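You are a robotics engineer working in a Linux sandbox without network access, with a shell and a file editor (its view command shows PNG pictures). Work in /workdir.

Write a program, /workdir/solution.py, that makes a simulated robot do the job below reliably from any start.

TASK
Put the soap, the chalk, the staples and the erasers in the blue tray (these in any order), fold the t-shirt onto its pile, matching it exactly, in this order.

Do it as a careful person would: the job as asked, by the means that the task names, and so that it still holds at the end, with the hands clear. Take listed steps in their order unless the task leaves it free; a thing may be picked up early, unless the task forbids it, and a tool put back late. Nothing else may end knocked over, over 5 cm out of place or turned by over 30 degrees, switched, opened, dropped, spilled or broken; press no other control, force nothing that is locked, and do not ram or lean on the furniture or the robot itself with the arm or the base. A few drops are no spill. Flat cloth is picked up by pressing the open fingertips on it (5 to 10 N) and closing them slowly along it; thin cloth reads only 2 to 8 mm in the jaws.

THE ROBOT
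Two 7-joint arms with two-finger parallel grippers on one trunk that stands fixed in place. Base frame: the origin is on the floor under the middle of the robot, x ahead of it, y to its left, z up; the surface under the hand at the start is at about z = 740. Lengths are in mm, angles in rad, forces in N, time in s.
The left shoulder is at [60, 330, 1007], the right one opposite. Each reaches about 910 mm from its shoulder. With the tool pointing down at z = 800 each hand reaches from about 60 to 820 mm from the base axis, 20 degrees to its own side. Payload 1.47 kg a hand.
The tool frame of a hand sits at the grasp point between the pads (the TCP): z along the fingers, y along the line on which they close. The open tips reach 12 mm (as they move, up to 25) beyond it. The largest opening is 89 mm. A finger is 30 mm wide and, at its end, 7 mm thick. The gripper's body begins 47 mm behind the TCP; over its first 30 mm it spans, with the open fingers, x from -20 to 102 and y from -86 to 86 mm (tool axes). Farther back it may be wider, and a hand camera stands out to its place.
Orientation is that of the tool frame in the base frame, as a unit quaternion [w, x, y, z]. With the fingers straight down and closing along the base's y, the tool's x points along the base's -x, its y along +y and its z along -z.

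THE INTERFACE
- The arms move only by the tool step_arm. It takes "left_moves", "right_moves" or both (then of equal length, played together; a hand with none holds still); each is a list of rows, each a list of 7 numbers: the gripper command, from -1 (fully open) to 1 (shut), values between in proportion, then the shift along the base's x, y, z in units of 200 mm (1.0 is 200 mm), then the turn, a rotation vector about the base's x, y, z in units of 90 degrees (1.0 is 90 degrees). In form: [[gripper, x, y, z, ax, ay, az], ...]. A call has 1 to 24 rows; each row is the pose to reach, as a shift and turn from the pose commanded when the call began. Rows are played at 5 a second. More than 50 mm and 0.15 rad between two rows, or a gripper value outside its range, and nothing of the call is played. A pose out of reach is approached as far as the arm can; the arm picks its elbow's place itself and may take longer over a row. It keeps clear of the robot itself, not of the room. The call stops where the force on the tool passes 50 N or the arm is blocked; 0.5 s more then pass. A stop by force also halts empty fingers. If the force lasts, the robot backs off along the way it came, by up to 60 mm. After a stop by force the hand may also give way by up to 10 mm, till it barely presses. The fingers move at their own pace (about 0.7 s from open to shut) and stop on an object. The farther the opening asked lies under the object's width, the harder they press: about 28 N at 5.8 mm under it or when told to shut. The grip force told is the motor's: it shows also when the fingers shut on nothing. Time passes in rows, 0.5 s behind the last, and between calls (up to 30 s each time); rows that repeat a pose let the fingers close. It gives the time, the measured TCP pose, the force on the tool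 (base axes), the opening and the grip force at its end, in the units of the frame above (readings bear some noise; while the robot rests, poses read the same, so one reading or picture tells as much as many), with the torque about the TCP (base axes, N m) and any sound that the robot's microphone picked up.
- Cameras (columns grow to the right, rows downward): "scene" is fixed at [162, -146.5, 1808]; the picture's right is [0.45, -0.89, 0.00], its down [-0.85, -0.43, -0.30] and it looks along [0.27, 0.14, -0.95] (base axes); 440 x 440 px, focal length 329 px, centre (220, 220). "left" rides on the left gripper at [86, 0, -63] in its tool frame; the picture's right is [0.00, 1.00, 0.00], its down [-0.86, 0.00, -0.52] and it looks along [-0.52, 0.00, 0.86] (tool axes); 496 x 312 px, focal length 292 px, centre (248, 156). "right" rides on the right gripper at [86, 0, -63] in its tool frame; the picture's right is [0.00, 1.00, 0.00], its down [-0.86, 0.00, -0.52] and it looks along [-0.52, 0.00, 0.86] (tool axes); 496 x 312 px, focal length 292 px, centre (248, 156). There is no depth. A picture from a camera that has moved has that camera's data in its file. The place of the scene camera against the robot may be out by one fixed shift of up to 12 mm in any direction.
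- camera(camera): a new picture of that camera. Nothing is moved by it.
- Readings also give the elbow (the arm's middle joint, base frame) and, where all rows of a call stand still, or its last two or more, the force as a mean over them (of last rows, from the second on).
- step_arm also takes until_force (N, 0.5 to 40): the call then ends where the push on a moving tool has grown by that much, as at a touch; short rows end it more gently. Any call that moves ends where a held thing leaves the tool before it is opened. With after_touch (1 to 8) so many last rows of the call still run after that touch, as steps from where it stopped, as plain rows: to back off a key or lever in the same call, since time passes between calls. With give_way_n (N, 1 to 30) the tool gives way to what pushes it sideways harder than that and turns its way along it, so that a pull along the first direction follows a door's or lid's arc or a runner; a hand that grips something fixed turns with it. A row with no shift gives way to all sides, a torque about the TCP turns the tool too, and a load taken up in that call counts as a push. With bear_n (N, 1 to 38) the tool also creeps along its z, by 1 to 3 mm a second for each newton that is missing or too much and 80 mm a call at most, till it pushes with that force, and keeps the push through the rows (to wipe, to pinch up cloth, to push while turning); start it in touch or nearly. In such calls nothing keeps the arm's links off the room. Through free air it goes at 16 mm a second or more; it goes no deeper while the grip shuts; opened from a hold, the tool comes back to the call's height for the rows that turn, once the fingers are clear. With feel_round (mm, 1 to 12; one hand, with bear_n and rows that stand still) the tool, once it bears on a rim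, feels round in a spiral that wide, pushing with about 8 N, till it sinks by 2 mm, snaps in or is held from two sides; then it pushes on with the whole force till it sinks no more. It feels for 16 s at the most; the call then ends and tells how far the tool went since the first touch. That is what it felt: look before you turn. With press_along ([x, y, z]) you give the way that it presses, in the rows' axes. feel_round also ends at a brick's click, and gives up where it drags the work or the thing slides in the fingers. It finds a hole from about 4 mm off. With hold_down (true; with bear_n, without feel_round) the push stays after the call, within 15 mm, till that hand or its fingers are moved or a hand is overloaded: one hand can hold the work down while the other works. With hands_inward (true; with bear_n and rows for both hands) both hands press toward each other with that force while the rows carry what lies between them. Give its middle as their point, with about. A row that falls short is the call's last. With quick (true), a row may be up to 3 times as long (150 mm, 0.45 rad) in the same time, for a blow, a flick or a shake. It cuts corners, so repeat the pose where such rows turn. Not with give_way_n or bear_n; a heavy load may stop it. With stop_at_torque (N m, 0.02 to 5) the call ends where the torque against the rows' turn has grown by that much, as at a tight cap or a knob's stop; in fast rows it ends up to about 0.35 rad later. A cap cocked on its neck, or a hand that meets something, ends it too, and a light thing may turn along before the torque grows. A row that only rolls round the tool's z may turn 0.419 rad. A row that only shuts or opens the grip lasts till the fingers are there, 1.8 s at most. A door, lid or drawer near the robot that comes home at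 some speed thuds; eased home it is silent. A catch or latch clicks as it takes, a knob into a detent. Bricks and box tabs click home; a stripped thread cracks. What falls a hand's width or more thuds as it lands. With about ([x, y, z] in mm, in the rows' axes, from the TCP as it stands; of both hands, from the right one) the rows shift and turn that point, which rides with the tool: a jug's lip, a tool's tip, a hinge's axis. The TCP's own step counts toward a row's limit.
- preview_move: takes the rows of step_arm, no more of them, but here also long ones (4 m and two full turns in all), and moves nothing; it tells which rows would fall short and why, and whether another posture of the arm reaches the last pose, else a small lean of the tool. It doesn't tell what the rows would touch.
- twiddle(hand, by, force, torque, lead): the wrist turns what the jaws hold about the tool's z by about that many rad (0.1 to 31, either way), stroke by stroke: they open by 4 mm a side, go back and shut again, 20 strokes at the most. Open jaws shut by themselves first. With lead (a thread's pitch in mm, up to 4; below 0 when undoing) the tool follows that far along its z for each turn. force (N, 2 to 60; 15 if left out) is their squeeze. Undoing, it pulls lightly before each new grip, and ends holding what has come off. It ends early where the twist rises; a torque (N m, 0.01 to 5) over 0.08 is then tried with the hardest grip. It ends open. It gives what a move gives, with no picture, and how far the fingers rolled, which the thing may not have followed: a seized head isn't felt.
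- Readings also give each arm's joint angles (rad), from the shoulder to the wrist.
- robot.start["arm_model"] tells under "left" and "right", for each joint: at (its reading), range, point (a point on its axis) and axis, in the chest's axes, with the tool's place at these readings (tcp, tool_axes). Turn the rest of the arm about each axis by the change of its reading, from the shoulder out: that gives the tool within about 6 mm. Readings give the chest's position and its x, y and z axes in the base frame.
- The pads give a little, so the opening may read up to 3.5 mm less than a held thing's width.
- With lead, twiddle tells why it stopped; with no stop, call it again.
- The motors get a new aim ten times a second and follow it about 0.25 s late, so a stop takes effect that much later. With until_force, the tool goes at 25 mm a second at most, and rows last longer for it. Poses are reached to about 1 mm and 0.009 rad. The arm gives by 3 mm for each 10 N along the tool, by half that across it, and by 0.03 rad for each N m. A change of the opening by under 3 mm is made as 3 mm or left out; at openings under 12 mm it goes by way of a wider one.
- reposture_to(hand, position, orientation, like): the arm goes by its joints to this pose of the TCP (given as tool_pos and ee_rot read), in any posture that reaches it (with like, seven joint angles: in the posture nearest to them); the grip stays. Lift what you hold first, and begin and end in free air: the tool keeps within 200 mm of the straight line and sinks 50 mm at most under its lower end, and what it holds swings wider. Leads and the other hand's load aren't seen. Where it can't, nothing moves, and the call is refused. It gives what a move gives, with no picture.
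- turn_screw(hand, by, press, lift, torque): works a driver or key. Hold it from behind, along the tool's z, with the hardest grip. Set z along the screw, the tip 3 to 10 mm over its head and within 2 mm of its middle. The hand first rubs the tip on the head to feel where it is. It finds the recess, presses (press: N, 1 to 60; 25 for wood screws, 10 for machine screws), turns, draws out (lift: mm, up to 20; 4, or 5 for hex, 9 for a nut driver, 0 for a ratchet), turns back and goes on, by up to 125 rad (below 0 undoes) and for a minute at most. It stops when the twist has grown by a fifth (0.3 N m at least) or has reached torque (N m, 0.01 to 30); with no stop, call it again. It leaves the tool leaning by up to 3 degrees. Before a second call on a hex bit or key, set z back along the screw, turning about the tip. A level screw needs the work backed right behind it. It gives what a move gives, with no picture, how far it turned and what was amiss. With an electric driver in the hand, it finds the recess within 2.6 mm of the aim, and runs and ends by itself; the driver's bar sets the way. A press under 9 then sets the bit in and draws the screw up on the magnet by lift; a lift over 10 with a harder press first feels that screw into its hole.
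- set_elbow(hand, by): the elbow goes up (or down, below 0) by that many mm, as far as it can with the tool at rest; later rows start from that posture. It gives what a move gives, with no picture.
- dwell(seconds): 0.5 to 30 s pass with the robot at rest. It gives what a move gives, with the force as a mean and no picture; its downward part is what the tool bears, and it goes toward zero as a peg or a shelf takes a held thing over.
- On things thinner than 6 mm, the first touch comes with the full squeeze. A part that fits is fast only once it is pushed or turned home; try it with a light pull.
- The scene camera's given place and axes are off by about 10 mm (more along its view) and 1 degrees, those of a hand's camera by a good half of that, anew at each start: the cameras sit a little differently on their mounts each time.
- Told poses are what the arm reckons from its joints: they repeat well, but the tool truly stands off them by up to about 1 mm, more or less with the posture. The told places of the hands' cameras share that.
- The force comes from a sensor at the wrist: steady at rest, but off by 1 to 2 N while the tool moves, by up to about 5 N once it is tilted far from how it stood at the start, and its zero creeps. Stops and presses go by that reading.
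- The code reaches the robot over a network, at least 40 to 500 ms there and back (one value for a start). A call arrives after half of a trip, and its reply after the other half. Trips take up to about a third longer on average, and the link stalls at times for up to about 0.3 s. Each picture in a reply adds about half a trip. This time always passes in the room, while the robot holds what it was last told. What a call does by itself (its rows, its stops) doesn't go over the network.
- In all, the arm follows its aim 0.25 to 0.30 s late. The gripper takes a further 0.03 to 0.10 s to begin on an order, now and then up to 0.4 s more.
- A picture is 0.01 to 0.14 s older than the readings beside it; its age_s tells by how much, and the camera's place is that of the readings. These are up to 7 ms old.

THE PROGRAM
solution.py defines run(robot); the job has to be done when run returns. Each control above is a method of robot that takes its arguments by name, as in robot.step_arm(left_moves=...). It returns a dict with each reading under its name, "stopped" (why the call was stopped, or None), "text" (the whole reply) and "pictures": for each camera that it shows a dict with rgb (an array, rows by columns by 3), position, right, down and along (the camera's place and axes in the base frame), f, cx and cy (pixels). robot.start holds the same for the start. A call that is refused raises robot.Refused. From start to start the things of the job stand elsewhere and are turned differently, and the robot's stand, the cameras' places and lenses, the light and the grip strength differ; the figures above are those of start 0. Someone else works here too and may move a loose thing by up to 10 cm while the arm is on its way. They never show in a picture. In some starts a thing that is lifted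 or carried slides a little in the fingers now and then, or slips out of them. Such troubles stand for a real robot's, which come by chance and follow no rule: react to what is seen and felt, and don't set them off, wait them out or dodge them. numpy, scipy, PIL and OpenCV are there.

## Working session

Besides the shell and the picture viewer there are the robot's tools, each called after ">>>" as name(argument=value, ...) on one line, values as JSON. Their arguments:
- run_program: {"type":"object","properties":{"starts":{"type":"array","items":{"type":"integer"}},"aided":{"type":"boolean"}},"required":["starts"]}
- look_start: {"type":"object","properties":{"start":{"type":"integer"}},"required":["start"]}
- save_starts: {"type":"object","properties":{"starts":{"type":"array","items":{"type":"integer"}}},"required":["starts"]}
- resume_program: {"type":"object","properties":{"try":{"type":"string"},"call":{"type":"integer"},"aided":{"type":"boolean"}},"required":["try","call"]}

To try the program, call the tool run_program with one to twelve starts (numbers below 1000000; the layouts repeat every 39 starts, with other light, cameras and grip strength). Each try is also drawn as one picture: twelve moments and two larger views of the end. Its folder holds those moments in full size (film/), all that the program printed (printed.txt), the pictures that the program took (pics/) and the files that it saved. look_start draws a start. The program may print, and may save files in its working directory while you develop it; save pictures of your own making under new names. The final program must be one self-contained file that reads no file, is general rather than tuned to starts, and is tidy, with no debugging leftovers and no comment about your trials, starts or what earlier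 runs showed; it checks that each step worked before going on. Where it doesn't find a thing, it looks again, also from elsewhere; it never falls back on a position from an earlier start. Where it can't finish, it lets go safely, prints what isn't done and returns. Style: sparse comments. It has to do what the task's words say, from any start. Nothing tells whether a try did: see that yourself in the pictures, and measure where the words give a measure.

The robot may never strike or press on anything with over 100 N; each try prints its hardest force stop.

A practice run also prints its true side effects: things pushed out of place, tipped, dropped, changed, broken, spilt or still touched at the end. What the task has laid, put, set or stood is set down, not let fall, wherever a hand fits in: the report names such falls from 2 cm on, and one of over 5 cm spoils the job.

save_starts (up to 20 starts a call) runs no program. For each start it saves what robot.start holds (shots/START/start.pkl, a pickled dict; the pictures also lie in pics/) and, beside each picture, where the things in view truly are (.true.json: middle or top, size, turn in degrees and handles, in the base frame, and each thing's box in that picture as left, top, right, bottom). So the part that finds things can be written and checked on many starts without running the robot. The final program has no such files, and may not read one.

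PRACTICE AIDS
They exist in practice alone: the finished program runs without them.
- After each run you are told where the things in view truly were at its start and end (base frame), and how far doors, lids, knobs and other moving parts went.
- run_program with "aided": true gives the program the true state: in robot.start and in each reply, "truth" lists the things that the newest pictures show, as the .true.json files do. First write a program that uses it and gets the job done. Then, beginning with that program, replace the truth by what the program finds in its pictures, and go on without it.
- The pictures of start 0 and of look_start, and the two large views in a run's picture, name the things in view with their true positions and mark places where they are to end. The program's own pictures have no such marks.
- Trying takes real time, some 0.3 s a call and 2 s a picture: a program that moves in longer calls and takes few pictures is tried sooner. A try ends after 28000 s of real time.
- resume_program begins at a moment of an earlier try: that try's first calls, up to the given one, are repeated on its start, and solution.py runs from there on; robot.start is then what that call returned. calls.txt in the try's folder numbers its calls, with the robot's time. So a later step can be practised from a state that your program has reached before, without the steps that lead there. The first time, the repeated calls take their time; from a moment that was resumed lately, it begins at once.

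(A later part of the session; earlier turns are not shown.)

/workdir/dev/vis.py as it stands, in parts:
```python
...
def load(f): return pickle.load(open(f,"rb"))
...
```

```bash
cd /workdir; cat dev/pv.py; for s in 2 5 6 10 8 26 16; do echo "== $s"; grep -E "check ->|truth|pat|stack ->|half ->|home|Half" runs/019_start$s/log.txt | cut -c1-220 | tail -32; done
```

```text
# pv.py out run_dirs... : ortho view of the last top picture of the pile, in the true pile frame
import sys,glob,re,pickle,numpy as np,cv2
sys.path.insert(0,'/workdir/dev'); from vis import project
def view(f,z=812,mm=0.75,half=(165,140),lab=''):
    d=pickle.load(open(f,'rb')); p=d['pic']; T=d['truth'] or []
    P=[x for x in T if x['name'].startswith('folded') and 'centre' in x and x['centre'][2]>770]
    c,yaw=(np.array(P[0]['centre'][:2]),np.radians(P[0]['yaw']+90)) if P else d['pile']
    u=np.array([np.cos(yaw),np.sin(yaw)]); l=np.array([-u[1],u[0]])
    A,B=np.meshgrid(half[0]-(np.arange(int(2*half[0]/mm))+.5)*mm,half[1]-(np.arange(int(2*half[1]/mm))+.5)*mm,indexing='ij')
    xy=c+A[...,None]*u+B[...,None]*l
    uv=project(p,np.dstack([xy,np.full(A.shape,z)])).astype(np.float32)-.5
    im=cv2.remap(p['rgb'],uv[...,0],uv[...,1],cv2.INTER_CUBIC)[:,:,::-1].copy()
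    im=cv2.convertScaleAbs(im,alpha=1.5)
    px=lambda a,b:(int((half[1]-b)/mm),int((half[0]-a)/mm))
    cv2.rectangle(im,px(114.5,94.5),px(-114.5,-94.5),(0,255,255),1)
    S=[x for x in T if x['name']=='teal t-shirt']; txt=''
    if S:
        S=S[0]; L=[]
        for q in S['corners']+[S['neck']]:
            a,b=(np.array(q[:2])-c)@u,(np.array(q[:2])-c)@l; cv2.circle(im,px(a,b),3,(0,0,255),-1); L.append((round(a),round(b),int(q[2])))
        for q in S['own_corners']:
            a,b=(np.array(q[:2])-c)@u,(np.array(q[:2])-c)@l; cv2.circle(im,px(a,b),3,(255,0,255),1)
        txt=' z%d'%S['top_z']; print(lab,sorted(L[:4]),L[4],txt,S['lies_open'])
    cv2.putText(im,lab+txt,(3,14),0,.5,(255,255,255),1); return im
if __name__=='__main__':
    ims=[]
    for r in sys.argv[2:]:
        fs=[r] if r.endswith('pkl') else sorted(glob.glob(r+'/*_end.pkl'))[:1]
        for f in fs: ims.append(view(f,lab=f.split('runs/')[-1].replace('start','').replace('_left','')[:-4]))
    n=min(len(ims),4 if len(ims)<=8 else 5); ims+=[ims[0]*0]*(-len(ims)%n)
    cv2.imwrite(sys.argv[1],np.vstack([np.hstack(ims[i:i+n]) for i in range(0,len(ims),n)]))
== 2
[1314|273] half -> <<run_path>.Half object at 0x7f4b11499400>
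[1319|277]   truth [[347.0, 105.0, 758.0], [391.0, -37.0, 761.0], [756.0, 10.0, 747.0], [724.0, 126.0, 744.0]] 772.0 [556.0, 174.0, 742.0] 0.53
[1369|307]   truth folded teal t-shirt [498.0, 353.0, 779.0] -54.0
[1369|307]   truth folded teal t-shirt [502.0, 359.0, 758.0] -56.0
[1369|307]   truth pile board [492.0, 355.0, 744.0] -55.0
[1381|315]    Half {'up': array([0.01, 1.  ]), 'fold': array([557.08, -45.91]), 'length': 225.8, 'sun': 98.54, 'neck': 2.33, 'sides': array([164.59, 163.47])}
[1640|344] stack -> True
[1647|348]   truth [[375.0, 349.0, 814.0], [452.0, 222.0, 823.0], [636.0, 333.0, 802.0], [536.0, 490.0, 798.0]] 833.0 [588.0, 422.0, 790.0] 0.29
[1647|348]   truth folded teal t-shirt [498.0, 353.0, 779.0] -54.0
[1647|348]   truth folded teal t-shirt [502.0, 359.0, 758.0] -56.0
[1647|348]   truth pile board [492.0, 355.0, 744.0] -55.0
[1647|348] check -> 0.3996460160483714
[1743|381]   truth folded teal t-shirt [570.0, 511.0, 779.0] -94.0
[1743|381]   truth folded teal t-shirt [580.0, 511.0, 758.0] -97.0
[1743|381]   truth pile board [567.0, 516.0, 744.0] -95.0
[1746|383]   truth [[453.0, 441.0, 823.0], [664.0, 407.0, 802.0], [690.0, 592.0, 797.0], [475.0, 589.0, 813.0]] 833.0 [685.0, 507.0, 789.0] 0.29
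[1746|383]   truth folded teal t-shirt [570.0, 511.0, 779.0] -94.0
[1746|383]   truth folded teal t-shirt [580.0, 511.0, 758.0] -97.0
[1746|383]   truth pile board [567.0, 516.0, 744.0] -95.0
[1746|383] check -> 0.4985685762086857
[1752|387]   truth [[453.0, 441.0, 823.0], [664.0, 407.0, 802.0], [690.0, 592.0, 797.0], [475.0, 589.0, 813.0]] 833.0 [685.0, 507.0, 789.0] 0.29
[1752|387]   truth folded teal t-shirt [570.0, 511.0, 779.0] -94.0
[1752|387]   truth folded teal t-shirt [580.0, 511.0, 758.0] -97.0
[1752|387]   truth pile board [567.0, 516.0, 744.0] -95.0
[1758|391]   truth [[453.0, 441.0, 823.0], [664.0, 407.0, 802.0], [690.0, 592.0, 797.0], [475.0, 589.0, 813.0]] 833.0 [685.0, 507.0, 789.0] 0.29
[1758|391]   truth folded teal t-shirt [570.0, 511.0, 779.0] -94.0
[1758|391]   truth folded teal t-shirt [580.0, 511.0, 758.0] -97.0
[1758|391]   truth pile board [567.0, 516.0, 744.0] -95.0
[1789|399] pat [487.49 572.74 798.4 ]
[1837|406] pat [476.65 472.41 797.1 ]
[1858|411]   truth [[453.0, 441.0, 815.0], [663.0, 407.0, 801.0], [690.0, 592.0, 798.0], [474.0, 589.0, 804.0]] 824.0 [685.0, 507.0, 789.0] 0.29
[1864|415]   truth [[453.0, 441.0, 815.0], [663.0, 407.0, 801.0], [690.0, 592.0, 798.0], [474.0, 589.0, 804.0]] 824.0 [685.0, 507.0, 789.0] 0.29
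== 5
[1357|306] half -> <<run_path>.Half object at 0x7f503ee89400>
[1361|310]   truth [[359.0, 119.0, 755.0], [397.0, -27.0, 759.0], [715.0, -26.0, 758.0], [755.0, 111.0, 753.0]] 776.0 [559.0, 183.0, 742.0] 0.5
[1419|348]   truth folded teal t-shirt [508.0, 390.0, 779.0] -45.0
[1419|348]   truth folded teal t-shirt [509.0, 397.0, 758.0] -48.0
[1419|348]   truth pile board [503.0, 391.0, 744.0] -46.0
[1423|352]    Half {'up': array([-0.,  1.]), 'fold': array([557.59, -30.46]), 'length': 220.18, 'sun': 95.21, 'neck': 2.16, 'sides': array([164.61, 155.43])}
[1704|384] stack -> True
[1710|389]   truth [[373.0, 365.0, 820.0], [483.0, 247.0, 815.0], [634.0, 389.0, 811.0], [511.0, 526.0, 795.0]] 826.0 [576.0, 464.0, 791.0] 0.29
[1710|389]   truth folded teal t-shirt [508.0, 390.0, 779.0] -45.0
[1710|389]   truth folded teal t-shirt [509.0, 397.0, 758.0] -48.0
[1710|389]   truth pile board [503.0, 391.0, 744.0] -46.0
[1710|389] check -> 0.5083322431190629
[1798|424]   truth folded teal t-shirt [577.0, 575.0, 779.0] -88.0
[1798|424]   truth folded teal t-shirt [587.0, 579.0, 758.0] -91.0
[1798|424]   truth pile board [573.0, 579.0, 744.0] -90.0
[1802|427]   truth [[460.0, 648.0, 819.0], [459.0, 485.0, 814.0], [668.0, 487.0, 810.0], [672.0, 672.0, 795.0]] 825.0 [677.0, 582.0, 791.0] 0.29
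[1802|427]   truth folded teal t-shirt [577.0, 575.0, 779.0] -88.0
[1802|427]   truth folded teal t-shirt [587.0, 579.0, 758.0] -91.0
[1802|427]   truth pile board [573.0, 579.0, 744.0] -90.0
[1802|427] check -> 0.6280702943879614
[1808|432]   truth [[460.0, 648.0, 819.0], [459.0, 485.0, 814.0], [668.0, 487.0, 810.0], [672.0, 672.0, 795.0]] 825.0 [677.0, 582.0, 791.0] 0.29
[1808|432]   truth folded teal t-shirt [577.0, 575.0, 779.0] -88.0
[1808|432]   truth folded teal t-shirt [587.0, 579.0, 758.0] -91.0
[1808|432]   truth pile board [573.0, 579.0, 744.0] -90.0
[1813|436]   truth [[460.0, 648.0, 819.0], [459.0, 485.0, 814.0], [668.0, 487.0, 810.0], [672.0, 672.0, 795.0]] 825.0 [677.0, 582.0, 791.0] 0.29
[1813|436]   truth folded teal t-shirt [577.0, 575.0, 779.0] -88.0
[1813|436]   truth folded teal t-shirt [587.0, 579.0, 758.0] -91.0
[1813|436]   truth pile board [573.0, 579.0, 744.0] -90.0
[1837|444] pat [480.64 627.95 798.3 ]
[1874|452] pat [481.35 526.9  796.7 ]
[1890|457]   truth [[461.0, 651.0, 803.0], [458.0, 484.0, 804.0], [668.0, 487.0, 810.0], [672.0, 673.0, 795.0]] 819.0 [677.0, 583.0, 791.0] 0.29
[1895|462]   truth [[461.0, 651.0, 803.0], [458.0, 484.0, 804.0], [668.0, 487.0, 810.0], [672.0, 673.0, 795.0]] 819.0 [677.0, 583.0, 791.0] 0.29
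== 6
[178|148]   truth folded teal t-shirt [482.0, 553.0, 779.0] -86.0
[178|148]   truth folded teal t-shirt [494.0, 559.0, 758.0] -89.0
[178|148]   truth pile board [479.0, 558.0, 744.0] -88.0
[178|148] home [478.11 558.12] 0.04382436084551482 pile [479.27 555.31] 0.05882436084551482
[1984|410]   truth [[320.0, 158.0, 762.0], [328.0, -10.0, 750.0], [642.0, -7.0, 751.0], [690.0, 143.0, 749.0]] 775.0 [500.0, 204.0, 742.0] 0.51
[1984|410]    Half {'up': array([-0.,  1.]), 'fold': array([497.27, -16.01]), 'length': 226.49, 'sun': 98.72, 'neck': -0.15, 'sides': array([169.24, 150.8 ])}
[1984|410] half -> <<run_path>.Half object at 0x7f32d2535400>
[1988|414]   truth [[320.0, 158.0, 762.0], [328.0, -10.0, 750.0], [642.0, -7.0, 751.0], [690.0, 143.0, 749.0]] 775.0 [500.0, 204.0, 742.0] 0.51
[2024|443]   truth folded teal t-shirt [430.0, 396.0, 779.0] -49.0
[2024|443]   truth folded teal t-shirt [434.0, 400.0, 758.0] -51.0
[2024|443]   truth pile board [426.0, 394.0, 744.0] -50.0
[2028|447]    Half {'up': array([-0.01,  1.  ]), 'fold': array([497.09, -16.05]), 'length': 226.06, 'sun': 98.76, 'neck': -1.25, 'sides': array([168.14, 149.94])}
[2301|480] stack -> True
[2313|488]   truth [[296.0, 373.0, 808.0], [394.0, 255.0, 805.0], [560.0, 384.0, 807.0], [442.0, 529.0, 803.0]] 849.0 [505.0, 465.0, 791.0] 0.29
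[2313|488]   truth folded teal t-shirt [430.0, 396.0, 779.0] -49.0
[2313|488]   truth pile board [426.0, 394.0, 744.0] -50.0
[2313|488] check -> 0.7282547305555179
[2393|518]   truth folded teal t-shirt [483.0, 558.0, 779.0] -87.0
[2393|518]   truth pile board [478.0, 558.0, 744.0] -87.0
[2396|520]   truth [[362.0, 621.0, 806.0], [368.0, 467.0, 806.0], [579.0, 469.0, 807.0], [574.0, 656.0, 802.0]] 848.0 [584.0, 567.0, 791.0] 0.29
[2396|520]   truth folded teal t-shirt [483.0, 558.0, 779.0] -87.0
[2396|520]   truth pile board [478.0, 558.0, 744.0] -87.0
[2396|520] check -> 0.8147664421542747
[2403|524]   truth [[362.0, 621.0, 806.0], [368.0, 467.0, 806.0], [579.0, 469.0, 807.0], [574.0, 656.0, 802.0]] 848.0 [584.0, 567.0, 791.0] 0.29
[2403|524]   truth folded teal t-shirt [483.0, 558.0, 779.0] -87.0
[2403|524]   truth pile board [478.0, 558.0, 744.0] -87.0
[2409|529]   truth [[362.0, 621.0, 806.0], [368.0, 467.0, 806.0], [579.0, 469.0, 807.0], [574.0, 656.0, 802.0]] 848.0 [584.0, 567.0, 791.0] 0.29
[2409|529]   truth folded teal t-shirt [483.0, 558.0, 779.0] -87.0
[2409|529]   truth folded teal t-shirt [494.0, 561.0, 758.0] -89.0
[2409|529]   truth pile board [478.0, 558.0, 744.0] -87.0
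== 10
[1342|274] half -> <<run_path>.Half object at 0x7f8e69aad400>
[1348|277]   truth [[294.0, 190.0, 751.0], [334.0, 41.0, 760.0], [650.0, 27.0, 753.0], [682.0, 190.0, 759.0]] 775.0 [493.0, 250.0, 742.0] 0.51
[1401|310]   truth folded teal t-shirt [426.0, 427.0, 779.0] -46.0
[1401|310]   truth folded teal t-shirt [428.0, 434.0, 758.0] -49.0
[1401|310]   truth pile board [420.0, 428.0, 744.0] -48.0
[1405|313]    Half {'up': array([0.03, 1.  ]), 'fold': array([484.45,  27.85]), 'length': 226.48, 'sun': 99.88, 'neck': 0.08, 'sides': array([155.81, 162.5 ])}
[1700|345] stack -> True
[1711|352]   truth [[291.0, 402.0, 822.0], [393.0, 286.0, 814.0], [563.0, 429.0, 808.0], [436.0, 566.0, 793.0]] 836.0 [503.0, 503.0, 791.0] 0.29
[1711|352]   truth folded teal t-shirt [426.0, 427.0, 779.0] -46.0
[1711|352]   truth folded teal t-shirt [428.0, 434.0, 758.0] -49.0
[1711|352]   truth pile board [420.0, 428.0, 744.0] -48.0
[1711|352] check -> 0.49661929285509626
[1792|380]   truth folded teal t-shirt [435.0, 613.0, 779.0] -94.0
[1792|380]   truth folded teal t-shirt [445.0, 612.0, 758.0] -96.0
[1792|380]   truth pile board [431.0, 618.0, 744.0] -95.0
[1795|381]   truth [[309.0, 541.0, 814.0], [529.0, 515.0, 807.0], [547.0, 696.0, 801.0], [324.0, 695.0, 822.0]] 836.0 [543.0, 609.0, 791.0] 0.29
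[1795|381]   truth folded teal t-shirt [435.0, 613.0, 779.0] -94.0
[1795|381]   truth folded teal t-shirt [445.0, 612.0, 758.0] -96.0
[1795|381]   truth pile board [431.0, 618.0, 744.0] -95.0
[1795|381] check -> 0.48503705331987795
[1802|386]   truth [[309.0, 541.0, 814.0], [529.0, 515.0, 807.0], [547.0, 696.0, 801.0], [324.0, 695.0, 822.0]] 836.0 [543.0, 609.0, 791.0] 0.29
[1802|386]   truth folded teal t-shirt [435.0, 613.0, 779.0] -94.0
[1802|386]   truth folded teal t-shirt [445.0, 612.0, 758.0] -96.0
[1802|386]   truth pile board [431.0, 618.0, 744.0] -95.0
[1808|389]   truth [[309.0, 541.0, 814.0], [529.0, 515.0, 807.0], [547.0, 696.0, 801.0], [324.0, 695.0, 822.0]] 836.0 [543.0, 609.0, 791.0] 0.29
[1808|389]   truth folded teal t-shirt [435.0, 613.0, 779.0] -94.0
[1808|389]   truth folded teal t-shirt [445.0, 612.0, 758.0] -96.0
[1808|389]   truth pile board [431.0, 618.0, 744.0] -95.0
[1844|396] pat [348.1  672.85 796.7 ]
[1885|403] pat [340.  572.8 796.2]
[1907|413]   truth [[306.0, 543.0, 805.0], [528.0, 515.0, 807.0], [543.0, 700.0, 794.0], [321.0, 694.0, 811.0]] 825.0 [542.0, 609.0, 791.0] 0.29
[1912|417]   truth [[306.0, 543.0, 805.0], [528.0, 515.0, 807.0], [543.0, 700.0, 794.0], [321.0, 694.0, 811.0]] 825.0 [542.0, 609.0, 791.0] 0.29
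== 8
[3031|605]   truth [[352.0, 85.0, 757.0], [390.0, -74.0, 754.0], [706.0, -69.0, 758.0], [790.0, 66.0, 746.0]] 777.0 [565.0, 149.0, 742.0] 0.53
[3034|607]   truth [[352.0, 85.0, 757.0], [390.0, -74.0, 754.0], [706.0, -69.0, 758.0], [790.0, 66.0, 746.0]] 777.0 [565.0, 149.0, 742.0] 0.53
[3036|608]   truth [[352.0, 85.0, 757.0], [390.0, -74.0, 754.0], [706.0, -69.0, 758.0], [790.0, 66.0, 746.0]] 777.0 [565.0, 149.0, 742.0] 0.53
[3036|608]    Half {'up': array([-0.02,  1.  ]), 'fold': array([557.22, -77.21]), 'length': 229.11, 'sun': 100.75, 'neck': -10.03, 'sides': array([167.1 , 155.15])}
[3036|608] half -> <<run_path>.Half object at 0x7fe6f8475e50>
[3041|611]   truth [[352.0, 85.0, 757.0], [390.0, -74.0, 754.0], [706.0, -69.0, 758.0], [790.0, 66.0, 746.0]] 777.0 [565.0, 149.0, 742.0] 0.53
[3090|642]   truth folded teal t-shirt [499.0, 331.0, 779.0] -51.0
[3090|642]   truth folded teal t-shirt [502.0, 337.0, 758.0] -54.0
[3090|642]   truth pile board [493.0, 332.0, 744.0] -53.0
[3104|647]    Half {'up': array([-0.02,  1.  ]), 'fold': array([557.26, -77.12]), 'length': 229.09, 'sun': 100.65, 'neck': -11.33, 'sides': array([165.71, 154.6 ])}
[3568|678] stack -> True
[3579|685]   truth [[360.0, 302.0, 818.0], [456.0, 192.0, 823.0], [623.0, 307.0, 807.0], [532.0, 457.0, 801.0]] 835.0 [580.0, 402.0, 795.0] 0.29
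[3579|685]   truth folded teal t-shirt [499.0, 331.0, 779.0] -51.0
[3579|685]   truth folded teal t-shirt [502.0, 337.0, 758.0] -54.0
[3579|685]   truth pile board [493.0, 332.0, 744.0] -53.0
[3579|685] check -> 1.0067505073015885
[3648|711]   truth folded teal t-shirt [559.0, 495.0, 779.0] -91.0
[3648|711]   truth folded teal t-shirt [569.0, 497.0, 758.0] -94.0
[3648|711]   truth pile board [555.0, 500.0, 744.0] -93.0
[3650|712]   truth [[434.0, 562.0, 818.0], [437.0, 416.0, 823.0], [639.0, 397.0, 806.0], [665.0, 570.0, 801.0]] 833.0 [667.0, 498.0, 794.0] 0.28
[3650|712]   truth folded teal t-shirt [559.0, 495.0, 779.0] -91.0
[3650|712]   truth folded teal t-shirt [569.0, 497.0, 758.0] -94.0
[3650|712]   truth pile board [555.0, 500.0, 744.0] -93.0
[3650|712] check -> 0.9047854974164902
[3656|716]   truth [[434.0, 562.0, 818.0], [437.0, 416.0, 823.0], [639.0, 397.0, 806.0], [665.0, 570.0, 801.0]] 833.0 [667.0, 498.0, 794.0] 0.28
[3656|716]   truth folded teal t-shirt [559.0, 495.0, 779.0] -91.0
[3656|716]   truth folded teal t-shirt [569.0, 497.0, 758.0] -94.0
[3656|716]   truth pile board [555.0, 500.0, 744.0] -93.0
[3661|719]   truth [[434.0, 562.0, 818.0], [437.0, 416.0, 823.0], [639.0, 397.0, 806.0], [665.0, 570.0, 801.0]] 833.0 [667.0, 498.0, 794.0] 0.28
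[3661|719]   truth folded teal t-shirt [559.0, 495.0, 779.0] -91.0
[3661|719]   truth folded teal t-shirt [569.0, 497.0, 758.0] -94.0
[3661|719]   truth pile board [555.0, 500.0, 744.0] -93.0
== 26
[1930|396]   truth [[280.0, 396.0, 812.0], [393.0, 279.0, 811.0], [552.0, 428.0, 816.0], [434.0, 564.0, 797.0]] 832.0 [501.0, 503.0, 791.0] 0.3
[1930|396]   truth folded teal t-shirt [427.0, 428.0, 779.0] -45.0
[1930|396]   truth pile board [421.0, 429.0, 744.0] -46.0
[1930|396] check -> 1.232683643532109
[2138|456]   truth folded teal t-shirt [445.0, 597.0, 779.0] -87.0
[2138|456]   truth folded teal t-shirt [456.0, 602.0, 758.0] -89.0
[2138|456]   truth pile board [441.0, 601.0, 744.0] -88.0
[3053|618]   truth [[339.0, 198.0, 756.0], [332.0, 28.0, 762.0], [651.0, 25.0, 761.0], [678.0, 162.0, 748.0]] 773.0 [496.0, 228.0, 742.0] 0.49
[3053|618]    Half {'up': array([0.02, 1.  ]), 'fold': array([494.8 ,  12.68]), 'length': 225.23, 'sun': 101.59, 'neck': 3.75, 'sides': array([169.26, 158.94])}
[3053|618] half -> <<run_path>.Half object at 0x7fbe969ef390>
[3062|623]   truth [[339.0, 198.0, 756.0], [332.0, 28.0, 762.0], [651.0, 25.0, 761.0], [678.0, 162.0, 748.0]] 773.0 [496.0, 228.0, 742.0] 0.49
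[3125|660]   truth folded teal t-shirt [430.0, 423.0, 779.0] -43.0
[3125|660]   truth folded teal t-shirt [431.0, 430.0, 758.0] -46.0
[3125|660]   truth pile board [424.0, 423.0, 744.0] -45.0
[3129|663]    Half {'up': array([0.02, 1.  ]), 'fold': array([494.97,  12.56]), 'length': 223.88, 'sun': 101.27, 'neck': 2.65, 'sides': array([170.42, 157.68])}
[3588|692] stack -> True
[3599|700]   truth [[298.0, 405.0, 800.0], [415.0, 289.0, 823.0], [567.0, 427.0, 808.0], [437.0, 561.0, 794.0]] 828.0 [497.0, 505.0, 791.0] 0.29
[3599|700]   truth folded teal t-shirt [430.0, 423.0, 779.0] -43.0
[3599|700]   truth pile board [424.0, 423.0, 744.0] -45.0
[3599|700] check -> 0.4732829069521485
[3661|727]   truth folded teal t-shirt [446.0, 598.0, 779.0] -86.0
[3661|727]   truth pile board [442.0, 603.0, 744.0] -88.0
[3666|730]   truth [[337.0, 674.0, 800.0], [344.0, 510.0, 823.0], [550.0, 509.0, 806.0], [551.0, 690.0, 801.0]] 828.0 [552.0, 613.0, 791.0] 0.28
[3666|730]   truth folded teal t-shirt [446.0, 598.0, 779.0] -86.0
[3666|730]   truth pile board [442.0, 603.0, 744.0] -88.0
[3666|730] check -> 0.7643555527219855
[3672|734]   truth [[337.0, 674.0, 800.0], [344.0, 510.0, 823.0], [550.0, 509.0, 806.0], [551.0, 690.0, 801.0]] 828.0 [552.0, 613.0, 791.0] 0.28
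[3672|734]   truth folded teal t-shirt [446.0, 598.0, 779.0] -86.0
[3672|734]   truth pile board [442.0, 603.0, 744.0] -88.0
[3678|737]   truth [[337.0, 674.0, 800.0], [344.0, 510.0, 823.0], [550.0, 509.0, 806.0], [551.0, 690.0, 801.0]] 828.0 [552.0, 613.0, 791.0] 0.28
[3678|737]   truth folded teal t-shirt [446.0, 598.0, 779.0] -86.0
[3678|737]   truth pile board [442.0, 603.0, 744.0] -88.0
== 16
[160|139]   truth folded teal t-shirt [578.0, 565.0, 779.0] -91.0
[160|139]   truth folded teal t-shirt [588.0, 568.0, 758.0] -93.0
[160|139]   truth pile board [575.0, 570.0, 744.0] -92.0
[161|139] home [574.72 569.84] -0.03193643965167357 pile [574.45 566.99] -0.016936439651673574
[1732|356]   truth [[359.0, 138.0, 759.0], [405.0, -17.0, 758.0], [709.0, -15.0, 751.0], [734.0, 151.0, 766.0]] 780.0 [561.0, 209.0, 742.0] 0.51
[1732|356]    Half {'up': array([0.01, 1.  ]), 'fold': array([538.48, -20.24]), 'length': 230.59, 'sun': 103.65, 'neck': -16.56, 'sides': array([143.75, 172.42])}
[1732|356] half -> <<run_path>.Half object at 0x7f9f21f55400>
[1735|358]   truth [[359.0, 138.0, 759.0], [405.0, -17.0, 758.0], [709.0, -15.0, 751.0], [734.0, 151.0, 766.0]] 780.0 [561.0, 209.0, 742.0] 0.51
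[1739|360]   truth [[359.0, 138.0, 759.0], [405.0, -17.0, 758.0], [709.0, -15.0, 751.0], [734.0, 151.0, 766.0]] 780.0 [561.0, 209.0, 742.0] 0.51
[2043|427]   truth [[340.0, 120.0, 751.0], [394.0, -18.0, 761.0], [714.0, -30.0, 750.0], [754.0, 126.0, 763.0]] 774.0 [568.0, 200.0, 743.0] 0.53
[2046|428]   truth [[340.0, 120.0, 751.0], [394.0, -18.0, 761.0], [714.0, -30.0, 750.0], [754.0, 126.0, 763.0]] 774.0 [568.0, 200.0, 743.0] 0.53
[2048|430]   truth [[340.0, 120.0, 751.0], [394.0, -18.0, 761.0], [714.0, -30.0, 750.0], [754.0, 126.0, 763.0]] 774.0 [568.0, 200.0, 743.0] 0.53
[2048|430]    Half {'up': array([0.02, 1.  ]), 'fold': array([540.67, -27.33]), 'length': 228.56, 'sun': 104.06, 'neck': -20.57, 'sides': array([149.94, 170.2 ])}
[2048|430] half -> <<run_path>.Half object at 0x7f9f225e3610>
[2056|436]   truth [[340.0, 120.0, 751.0], [394.0, -18.0, 761.0], [714.0, -30.0, 750.0], [754.0, 126.0, 763.0]] 774.0 [568.0, 200.0, 743.0] 0.53
[2106|468]   truth folded teal t-shirt [504.0, 384.0, 779.0] -47.0
[2106|468]   truth folded teal t-shirt [506.0, 390.0, 758.0] -50.0
[2106|468]   truth pile board [499.0, 385.0, 744.0] -48.0
[2117|476]    Half {'up': array([0.02, 1.  ]), 'fold': array([540.67, -27.38]), 'length': 228.31, 'sun': 103.76, 'neck': -18.19, 'sides': array([149.98, 170.17])}
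[2384|510] stack -> True
[2392|517]   truth [[347.0, 358.0, 807.0], [474.0, 238.0, 812.0], [626.0, 377.0, 807.0], [512.0, 512.0, 792.0]] 826.0 [575.0, 454.0, 791.0] 0.3
[2392|517]   truth folded teal t-shirt [504.0, 384.0, 779.0] -47.0
[2392|517]   truth pile board [499.0, 385.0, 744.0] -48.0
[2392|517] check -> 1.226575416660118
[2566|574]   truth folded teal t-shirt [577.0, 566.0, 779.0] -89.0
[2566|574]   truth folded teal t-shirt [587.0, 569.0, 758.0] -92.0
[2566|574]   truth pile board [574.0, 571.0, 744.0] -91.0
[3763|738]   truth [[353.0, 131.0, 772.0], [402.0, -20.0, 754.0], [713.0, -16.0, 751.0], [777.0, 116.0, 743.0]] 777.0 [547.0, 198.0, 742.0] 0.52
[3766|739]   truth [[353.0, 131.0, 772.0], [402.0, -20.0, 754.0], [713.0, -16.0, 751.0], [777.0, 116.0, 743.0]] 777.0 [547.0, 198.0, 742.0] 0.52
[3766|739]    Half {'up': array([-0.03,  1.  ]), 'fold': array([558.43, -25.23]), 'length': 226.92, 'sun': 99.85, 'neck': 6.35, 'sides': array([160.02, 154.14])}
[3766|739] half -> <<run_path>.Half object at 0x7f9f21facc30>
[3773|743]   truth [[353.0, 131.0, 772.0], [402.0, -20.0, 754.0], [713.0, -16.0, 751.0], [777.0, 116.0, 743.0]] 777.0 [547.0, 198.0, 742.0] 0.52
```

```bash
cd /workdir; python3 dev/pv.py v/p.png runs/019_start{2,5,6,10,8,26} $(ls runs/019_start26/*_check.pkl | head -1) $(ls runs/019_start16/*_check.pkl | head -1); ls runs/019_start2 | tail -20; cat runs/019_start2/printed.txt | head -30
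```

```text
019_2/s034_end [(-112, -78, 823), (-100, 71, 813), (101, -97, 802), (114, 89, 797)] (115, 4, 789)  z833 0.29
019_5/s030_end [(-121, -86, 814), (-114, 77, 819), (88, -91, 810), (98, 94, 795)] (100, 4, 791)  z825 0.29
019_6/s035_end [(-120, -85, 806), (-118, 69, 806), (91, -94, 807), (96, 93, 802)] (101, 4, 791)  z848 0.29
019_10/s029_end [(-121, -81, 814), (-116, 74, 822), (101, -91, 807), (106, 91, 801)] (108, 4, 791)  z836 0.29
019_8/s054_end [(-126, 65, 818), (-121, -81, 823), (82, -97, 806), (105, 77, 801)] (108, 5, 794)  z833 0.28
019_26/s044_end [(-108, -81, 823), (-103, 83, 800), (98, -96, 806), (111, 84, 801)] (107, 8, 791)  z828 0.28
019_26/s029_check [(-129, -81, 811), (-127, 81, 812), (88, -88, 816), (101, 91, 797)] (105, 1, 791)  z832 0.3
019_16/s040_check [(-133, 88, 807), (-122, -86, 812), (84, -88, 807), (93, 88, 792)] (100, 3, 791)  z826 0.3
s019_left_long.pkl
s020_left_long.pkl
s021_left_diag.pkl
s022_left_shoulders.pkl
s023_left_half.pkl
s024_left_half.pkl
s025_left_half.pkl
s026_left_half.pkl
s027_left_shove.pkl
s028_left_shove.pkl
s029_left_shove.pkl
s030_left_shove.pkl
s031_left_check.pkl
s032_left_shove.pkl
s033_left_check.pkl
s034_left_end.pkl
s035_left_end.pkl
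s036_left_pat.pkl
s037_left_pat.pkl
solution.py
```

View /workdir/v/p.png

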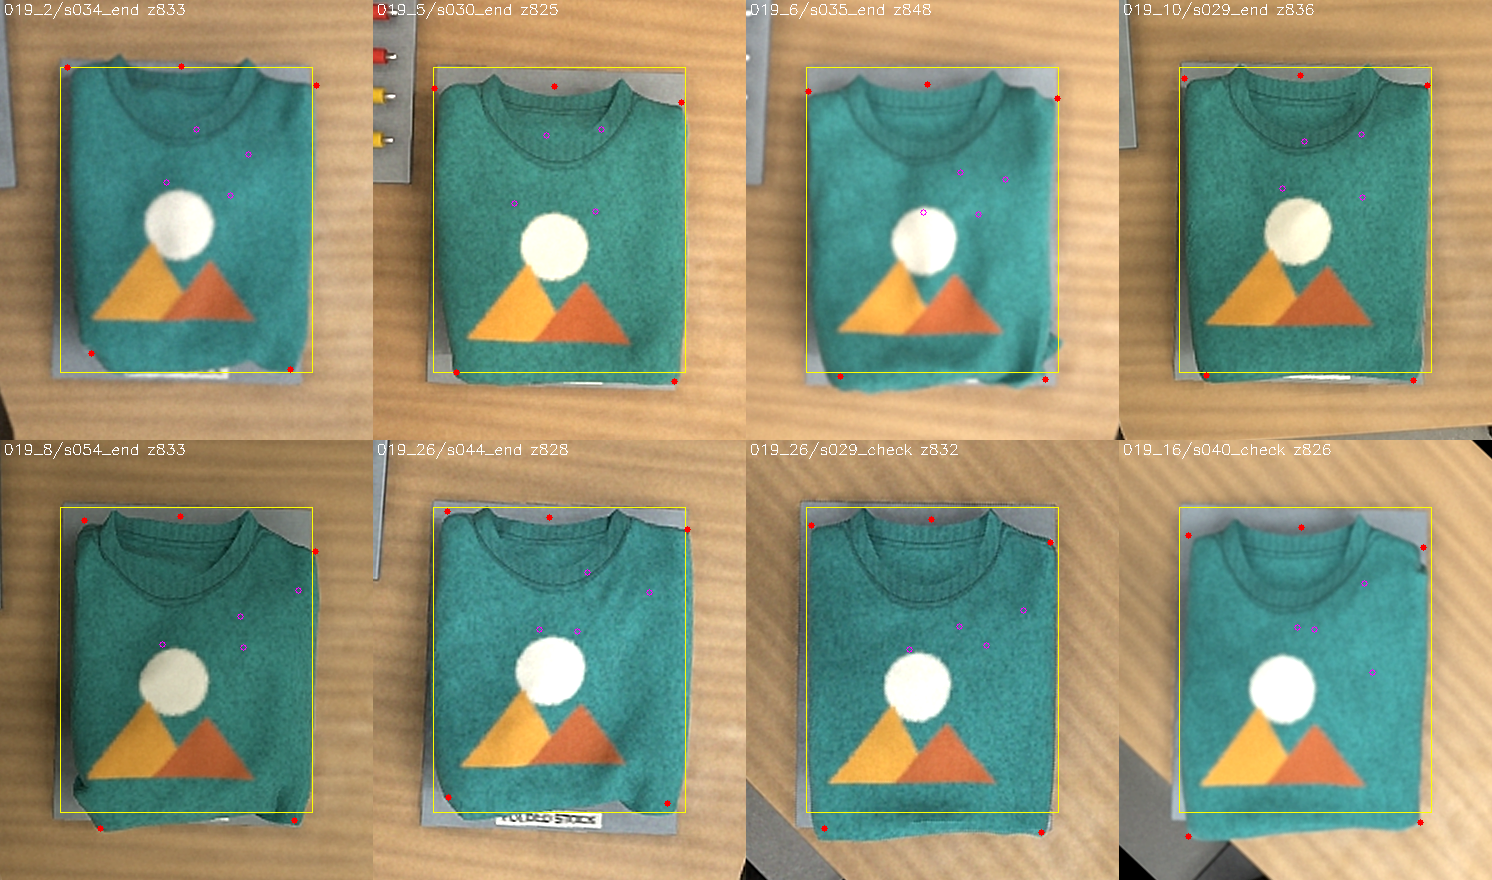

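```bash
cd /workdir; python3 - <<'E'
import pickle,glob,cv2,numpy as np
rows=[]
for s in (2,5,10):
    fs=sorted(glob.glob(f'runs/019_start{s}/*_end.pkl'))+sorted(glob.glob(f'runs/019_start{s}/*_pat.pkl'))
    ims=[pickle.load(open(f,'rb'))['pic']['rgb'][:,:,::-1] for f in (fs[1],fs[3],fs[2])]
    rows.append(np.hstack(ims))
im=np.vstack(rows); cv2.imwrite('v/p.png',cv2.convertScaleAbs(im,alpha=1.4))
E
```

```text
(no output)
```

View /workdir/v/p.png

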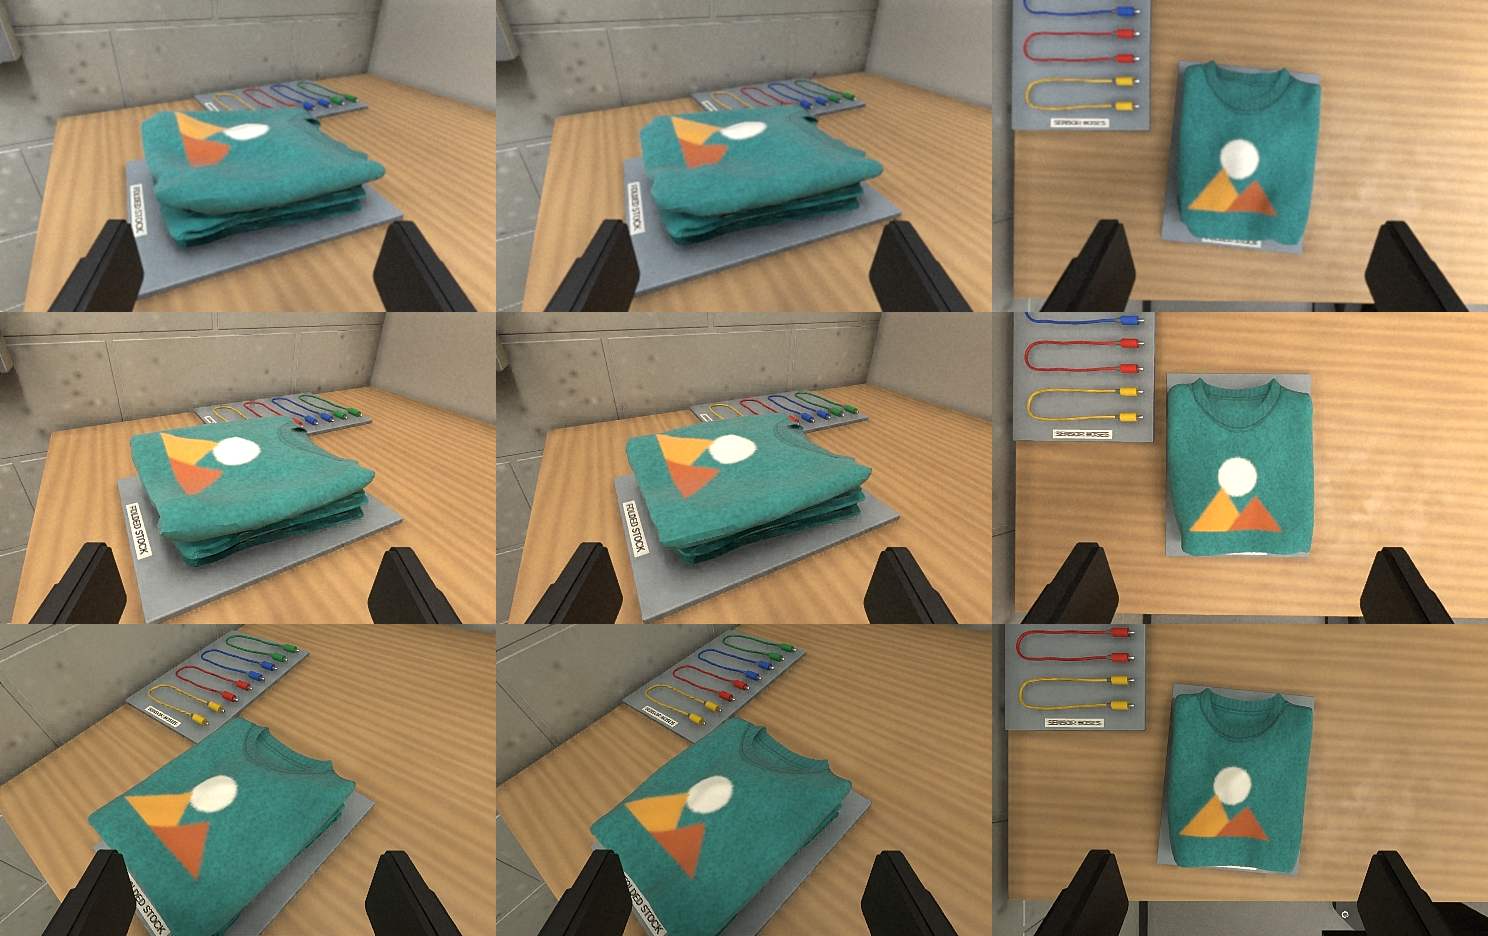

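```bash
cd /workdir; cat dev/t18.py; echo ----; cat dev/t19.py; echo ----; head -30 dev/t13.py; cat dev/ed.py; ls runs/019_start12 | head -40; ls runs | tail -40 | tr '\n' ' '
```

```text
import sys; sys.path.insert(0,'/workdir/dev'); from t13 import *
for f in sys.argv[1:]:
    d=pickle.load(open(f,'rb')); name=f.split('_')[-1][:-4]
    if name not in BOXES or '_left_' in f and d['pic']['position'][2]>1150: continue
    T=[x for x in d['truth'] if x['name']==name]
    if not T: print(f[-24:],'not in view'); continue
    c=np.array(T[0]['centre'][:2]); v=TopView(d['pic'],c,220,z=TABLE+15,step=1.0); b=find_box(v,name)
    print(f[-34:],'%.0f'%d['time'],T[0]['centre'],T[0]['yaw'],'cam z',d['pic']['position'][2].round(),b and ((b.centre-c).round(1),round(np.degrees(b.yaw)),b.size,round(b.error,1)))
----
import sys; sys.path.insert(0,'/workdir/dev'); from t13 import *
import vis
ims=[]
for f in sys.argv[1:]:
    d=pickle.load(open(f,'rb')); name=f.split('_')[-1][:-4]
    T=[x for x in d['truth'] if x['name']==name]; c=np.array(T[0]['centre'][:2]); v=TopView(d['pic'],c,100,z=TABLE+15,step=1.0)
    im=vis.ortho(d['pic'],c,100,TABLE+15)[::-1,::-1,::-1].copy()
    m=np.dstack([v.colour('white')*255,(v.colour('white')&(v.light>0.08))*255,v.colour('wood')*200]).astype(np.uint8)
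    l=np.dstack([np.clip(128+x*200,0,255) for x in (v.light,)*3]).astype(np.uint8)
    print(f,[round(float(np.median(x[85:115,92:108])),2) for x in (v.red,v.blue,v.light)], [round(float(np.percentile(x[85:115,70:130],80)),2) for x in (v.light,)])
    ims.append(np.vstack([im,m,l]))
cv2.imwrite('v/a.png',cv2.resize(np.hstack(ims),None,fx=1.5,fy=1.5))
----
import sys,pickle,re,glob; sys.path.insert(0,'/workdir')
import numpy as np, solution as S
from solution import *
def bench_of(run):
    L=open(run+'/log.txt').read()
    m=re.search(r'edge ([\d.]+) pile \[(.*?)\] (\S+) tray \[(.*?)\] (\S+)',L)
    b=Bench.__new__(Bench); b.edge=float(m[1]); f=lambda s:np.array(s.split(),float)
    b.tray=Block(f(m[4]),float(m[5]),TRAY,TABLE)
    m=re.search(r'home \[(.*?)\] (\S+) pile \[(.*?)\] (\S+)',L)
    b.home=Block(f(m[1]),float(m[2]),BOARD,TABLE); b.board=copy(b.home); b.pile=Block(f(m[3]),float(m[4]),(233,189,15),PILE_TOP-22)
    b.arms=None
    return b
def shirt_of(f,b):
    d=pickle.load(open(f,'rb')); return find_shirt(TopView(d['pic'],work_centre(b),420),b.pile)
if __name__=='__main__':
  for f in sys.argv[1:]:
    b=bench_of(f.rsplit('/',1)[0]); s=shirt_of(f,b); c,h=s.collar(),s.hem()
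    print(f,c,h,'edge',b.edge,'tray y',b.tray.corners()[:,1].max(), s.match((58, 82), (285, 22), ((0, 0, 0), 9), (1.53, 0.2, (20, 50, 85))))
    spots=[rim_spot(s,c+k*58,17) for k in (1,-1)] if c is not None else [tip_spot(s,i%len(s.rim),18) for i in h] if h else None
    if not spots: continue
    for l,r in (spots,spots[::-1]):
        a,bb=l[0],r[0]; line,length=span_line(a,bb),norm(a-bb)
        print('  ',a.round(),bb.round(),'line',round(line,2),'crossing',max(bearing("left", a) - line, line - np.pi - bearing("right", bb)) + 130 / max(length, 130))
        for hd,sp in zip(HANDS,(l,r)): print('     ',hd,round(angle(sp[1]),2),[(round(c,2),round(i,2),round(g[1],2),round(g[2],2)) for c,i,g in Span.ways(b,hd,sp,line,1.4,44,1.0)])
def sub(f,a,b):
    f='/workdir/'+f; s=open(f).read(); assert a in s,(f,a); open(f,'w').write(s.replace(a,b,1))
calls.txt
film
film.png
log.txt
pics
printed.txt
s001_left_survey.pkl
s002_left_survey.pkl
s003_left_survey.pkl
s004_left_survey.pkl
s005_left_survey.pkl
s006_left_boxes.pkl
s007_left_boxes.pkl
s008_right_erasers.pkl
s009_right_erasers.pkl
s010_right_erasers.pkl
s011_right_erasers.pkl
s012_right_erasers.pkl
s013_right_erasers.pkl
s014_right_erasers.pkl
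s015_left_erasers.pkl
s016_left_erasers.pkl
s017_right_erasers.pkl
s018_right_erasers.pkl
s019_right_erasers.pkl
s020_right_erasers.pkl
s021_right_erasers.pkl
s022_right_erasers.pkl
s023_right_erasers.pkl
s024_left_erasers.pkl
s025_left_erasers.pkl
s026_right_erasers.pkl
s027_right_erasers.pkl
s028_right_erasers.pkl
s029_right_erasers.pkl
s030_right_erasers.pkl
s031_right_erasers.pkl
s032_right_erasers.pkl
s033_left_erasers.pkl
s034_left_erasers.pkl
016_start17 016_start19 016_start37 016_start9 017_start0 017_start1 017_start11 017_start14 017_start17 017_start18 017_start19 017_start23 017_start3 017_start37 017_start7 017_start9 018_start0 018_start1 018_start11 018_start14 018_start17 018_start18 018_start19 018_start23 018_start3 018_start37 018_start7 018_start9 019_start10 019_start12 019_start13 019_start15 019_start16 019_start2 019_start21 019_start26 019_start36 019_start5 019_start6 019_start8 
```

```bash
cd /workdir; for s in 15 36; do echo == $s; grep -A40 "check ->" runs/019_start$s/log.txt | grep -v "truth folded" | cut -c1-330 | head -22; grep home runs/019_start$s/log.txt; done; grep -h "\] home" runs/01[89]*/log.txt | cut -c1-80
```

```text
== 15
[1835|365] check -> 0.4811786555740979
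[1873|380] shove -> True
[1879|385]   STOP None ["left hand out of reach, approached as far as the arm can: row 4 (row 4: the arm would meet the robot's body; short by 19.0 mm and 0.0 rad)"] [('l', [148.0, 494.0, 779.0], [-0.887, -1.717, -1.599, 3.157, -1.26, 1.489, -0.96])]
[1880|386]   STOP None ["left hand out of reach, approached as far as the arm can: row 1 (row 1: the arm would meet the robot's body; short by 42.0 mm and 0.0 rad)"] [('l', [148.0, 494.0, 779.0], [-0.885, -1.716, -1.597, 3.159, -1.262, 1.489, -0.956])]
[1882|388] shove -> False
[1887|390]   truth pile board [330.0, 505.0, 744.0] -95.0
[1892|395]   STOP None ['left hand out of reach, approached as far as the arm can: row 4 (row 4: joint 2, 4 at its end (1 is at the shoulder); short by 36.0 mm and 0.0 rad)'] [('l', [149.0, 490.0, 795.0], [-0.899, -1.997, -1.602, 3.159, -1.262, 1.745, -0.86])]
[1893|396]   STOP None ["left hand out of reach, approached as far as the arm can: row 1 (row 1: the arm would meet the robot's body; short by 29.0 mm and 0.0 rad)"] [('l', [149.0, 490.0, 795.0], [-0.897, -1.995, -1.6, 3.159, -1.264, 1.745, -0.859])]
[1895|398] shove -> False
[1900|401]   truth pile board [330.0, 505.0, 744.0] -95.0
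[1905|405]   STOP None ["left hand out of reach, approached as far as the arm can: row 4 (row 4: the arm would meet the robot's body; short by 34.0 mm and 0.0 rad)"] [('l', [148.0, 490.0, 793.0], [-0.899, -1.953, -1.595, 3.159, -1.257, 1.709, -0.881])]
[1906|406]   STOP None ["left hand out of reach, approached as far as the arm can: row 1 (row 1: the arm would meet the robot's body; short by 27.0 mm and 0.0 rad)"] [('l', [148.0, 490.0, 792.0], [-0.904, -1.96, -1.606, 3.161, -1.267, 1.716, -0.881])]
[1909|408] shove -> False
[1913|410]   truth pile board [330.0, 505.0, 744.0] -95.0
[1915|412]   truth pile board [330.0, 505.0, 744.0] -95.0
[1920|417]   STOP None ['left hand out of reach, approached as far as the arm can: row 4 (row 4: joint 2, 4 at its end (1 is at the shoulder); short by 34.0 mm and 0.0 rad)'] [('l', [148.0, 489.0, 793.0], [-0.897, -2.012, -1.614, 3.159, -1.276, 1.768, -0.855])]
[1922|419]   STOP None ['left hand out of reach, approached as far as the arm can: row 1 (row 1: joint 2, 4 at its end (1 is at the shoulder); short by 28.0 mm and 0.0 rad)'] [('l', [149.0, 489.0, 793.0], [-0.89, -2.012, -1.614, 3.159, -1.278, 1.766, -0.848])]
[1924|420] shove -> False
[1928|423]   truth pile board [330.0, 505.0, 744.0] -95.0
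[1933|429]   STOP None ["left hand out of reach, approached as far as the arm can: row 4 (row 4: the arm would meet the robot's body; short by 34.0 mm and 0.0 rad)"] [('l', [149.0, 490.0, 794.0], [-0.901, -1.988, -1.611, 3.157, -1.267, 1.74, -0.869])]
[1934|430]   STOP None ["left hand out of reach, approached as far as the arm can: row 1 (row 1: the arm would meet the robot's body; short by 28.0 mm and 0.0 rad)"] [('l', [148.0, 490.0, 793.0], [-0.901, -1.988, -1.609, 3.157, -1.267, 1.74, -0.867])]
[1936|432] shove -> False
[172|129] home [384.05 511.14] -0.1004700599571438 pile [386.61 507.18] -0.0854700599571438
== 36
[1524|357] check -> 0.46451298826419296
[1578|371] shove -> True
[1583|376]   STOP None ['left hand out of reach, approached as far as the arm can: row 1 (row 1: joint 2, 4 at its end (1 is at the shoulder); short by 9.0 mm and 0.0 rad)'] [('l', [221.0, 449.0, 879.0], [-0.258, -2.018, -0.883, 3.163, -0.81, 1.609, -0.161])]
[1584|377]   STOP None ['left hand out of reach, approached as far as the arm can: row 1 (row 1: joint 2, 4 at its end (1 is at the shoulder); short by 34.0 mm and 0.0 rad)'] [('l', [222.0, 449.0, 877.0], [-0.239, -2.016, -0.909, 3.157, -0.838, 1.614, -0.143])]
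[1586|380] shove -> False
[1590|382]   truth pile board [407.0, 463.0, 744.0] -86.0
[1596|387]   STOP None ['left hand out of reach, approached as far as the arm can: row 1 (row 1: joint 2, 4 at its end (1 is at the shoulder); short by 8.0 mm and 0.0 rad)'] [('l', [218.0, 450.0, 879.0], [-0.276, -2.021, -0.888, 3.161, -0.805, 1.616, -0.176])]
[1598|389]   STOP None ['left hand out of reach, approached as far as the arm can: row 1 (row 1: joint 2, 4 at its end (1 is at the shoulder); short by 33.0 mm and 0.0 rad)'] [('l', [219.0, 451.0, 877.0], [-0.269, -2.019, -0.902, 3.161, -0.824, 1.618, -0.169])]
[1601|390] shove -> False
[1604|393]   truth pile board [407.0, 463.0, 744.0] -86.0
[1609|398]   STOP None ['left hand out of reach, approached as far as the arm can: row 1 (row 1: joint 2, 4 at its end (1 is at the shoulder); short by 7.0 mm and 0.0 rad)'] [('l', [219.0, 450.0, 877.0], [-0.278, -2.021, -0.902, 3.161, -0.817, 1.618, -0.175])]
[1611|399]   STOP None ['left hand out of reach, approached as far as the arm can: row 1 (row 1: joint 2, 4 at its end (1 is at the shoulder); short by 33.0 mm and 0.0 rad)'] [('l', [219.0, 451.0, 875.0], [-0.271, -2.019, -0.92, 3.163, -0.838, 1.62, -0.168])]
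[1613|400] shove -> False
[1617|403]   truth pile board [407.0, 463.0, 744.0] -86.0
[1620|405]   truth pile board [407.0, 463.0, 744.0] -86.0
[1625|409]   STOP None ['left hand out of reach, approached as far as the arm can: row 1 (row 1: joint 2, 4 at its end (1 is at the shoulder); short by 6.0 mm and 0.0 rad)'] [('l', [219.0, 451.0, 875.0], [-0.281, -2.021, -0.925, 3.159, -0.829, 1.62, -0.175])]
[1628|411]   STOP None ['left hand out of reach, approached as far as the arm can: row 1 (row 1: joint 2, 4 at its end (1 is at the shoulder); short by 33.0 mm and 0.0 rad)'] [('l', [219.0, 452.0, 873.0], [-0.284, -2.018, -0.937, 3.164, -0.845, 1.616, -0.176])]
[1630|412] shove -> False
[1636|415]   truth pile board [407.0, 463.0, 744.0] -86.0
[1641|420]   STOP None ['left hand out of reach, approached as far as the arm can: row 1 (row 1: joint 2, 4 at its end (1 is at the shoulder); short by 7.0 mm and 0.0 rad)'] [('l', [217.0, 450.0, 878.0], [-0.284, -2.023, -0.901, 3.161, -0.81, 1.621, -0.183])]
[1643|422]   STOP None ['left hand out of reach, approached as far as the arm can: row 1 (row 1: joint 2, 4 at its end (1 is at the shoulder); short by 33.0 mm and 0.0 rad)'] [('l', [219.0, 451.0, 875.0], [-0.274, -2.023, -0.92, 3.163, -0.836, 1.621, -0.173])]
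[1645|424] shove -> False
[154|143] home [482.42 468.57] 0.06670731911828257 pile [484.71 464.86] 0.08170731911828256
[242|118] home [530.19 564.73] 0.13205178809804713 pile [532.97 560.7 ] 0.147051
[202|116] home [427.42 596.32] -0.01142284809671915 pile [427.94 593.58] 0.00357
[273|154] home [433.67 678.73] -0.018117271745728927 pile [434.74 675.39] -0.003
[248|121] home [400.58 567.69] -0.028439555318731848 pile [400.55 564.53] -0.013
[240|121] home [577.26 461.2 ] -0.03851745912853153 pile [579.47 456.87] -0.0235
[206|117] home [450.15 550.47] -0.06587686012343837 pile [452.87 546.17] -0.0508
[246|136] home [570.38 612.16] 0.06387609882475795 pile [572.57 608.49] 0.078876
[254|125] home [524.18 557.17] 0.07003307953053531 pile [526.52 553.18] 0.085033
[247|122] home [563.6  506.55] -0.060128759567158775 pile [564.16 503.1 ] -0.045
[314|158] home [408.89 464.32] -0.1065815680332536 pile [410.84 460.  ] -0.09158
[249|140] home [530.2  521.04] -0.07510066327136386 pile [532.94 516.25] -0.0601
[239|132] home [471.53 674.98] 0.04426165071709063 pile [472.72 671.97] 0.059261
[156|123] home [430.61 617.89] -0.0933949956007334 pile [432.45 613.2 ] -0.07839
[172|129] home [384.05 511.14] -0.1004700599571438 pile [386.61 507.18] -0.08547
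[161|139] home [574.72 569.84] -0.03193643965167357 pile [574.45 566.99] -0.0169
[183|132] home [566.07 517.88] -0.09492773970102736 pile [568.08 512.87] -0.0799
[162|130] home [441.   602.25] 0.029751626519260197 pile [442.82 598.14] 0.04475
[154|143] home [482.42 468.57] 0.06670731911828257 pile [484.71 464.86] 0.081707
[144|137] home [574.8  578.08] 0.0005822382370376625 pile [574.54 574.68] 0.0155
[178|148] home [478.11 558.12] 0.04382436084551482 pile [479.27 555.31] 0.058824
[140|124] home [553.82 500.  ] -0.05598740556520366 pile [556.28 495.11] -0.0409
```

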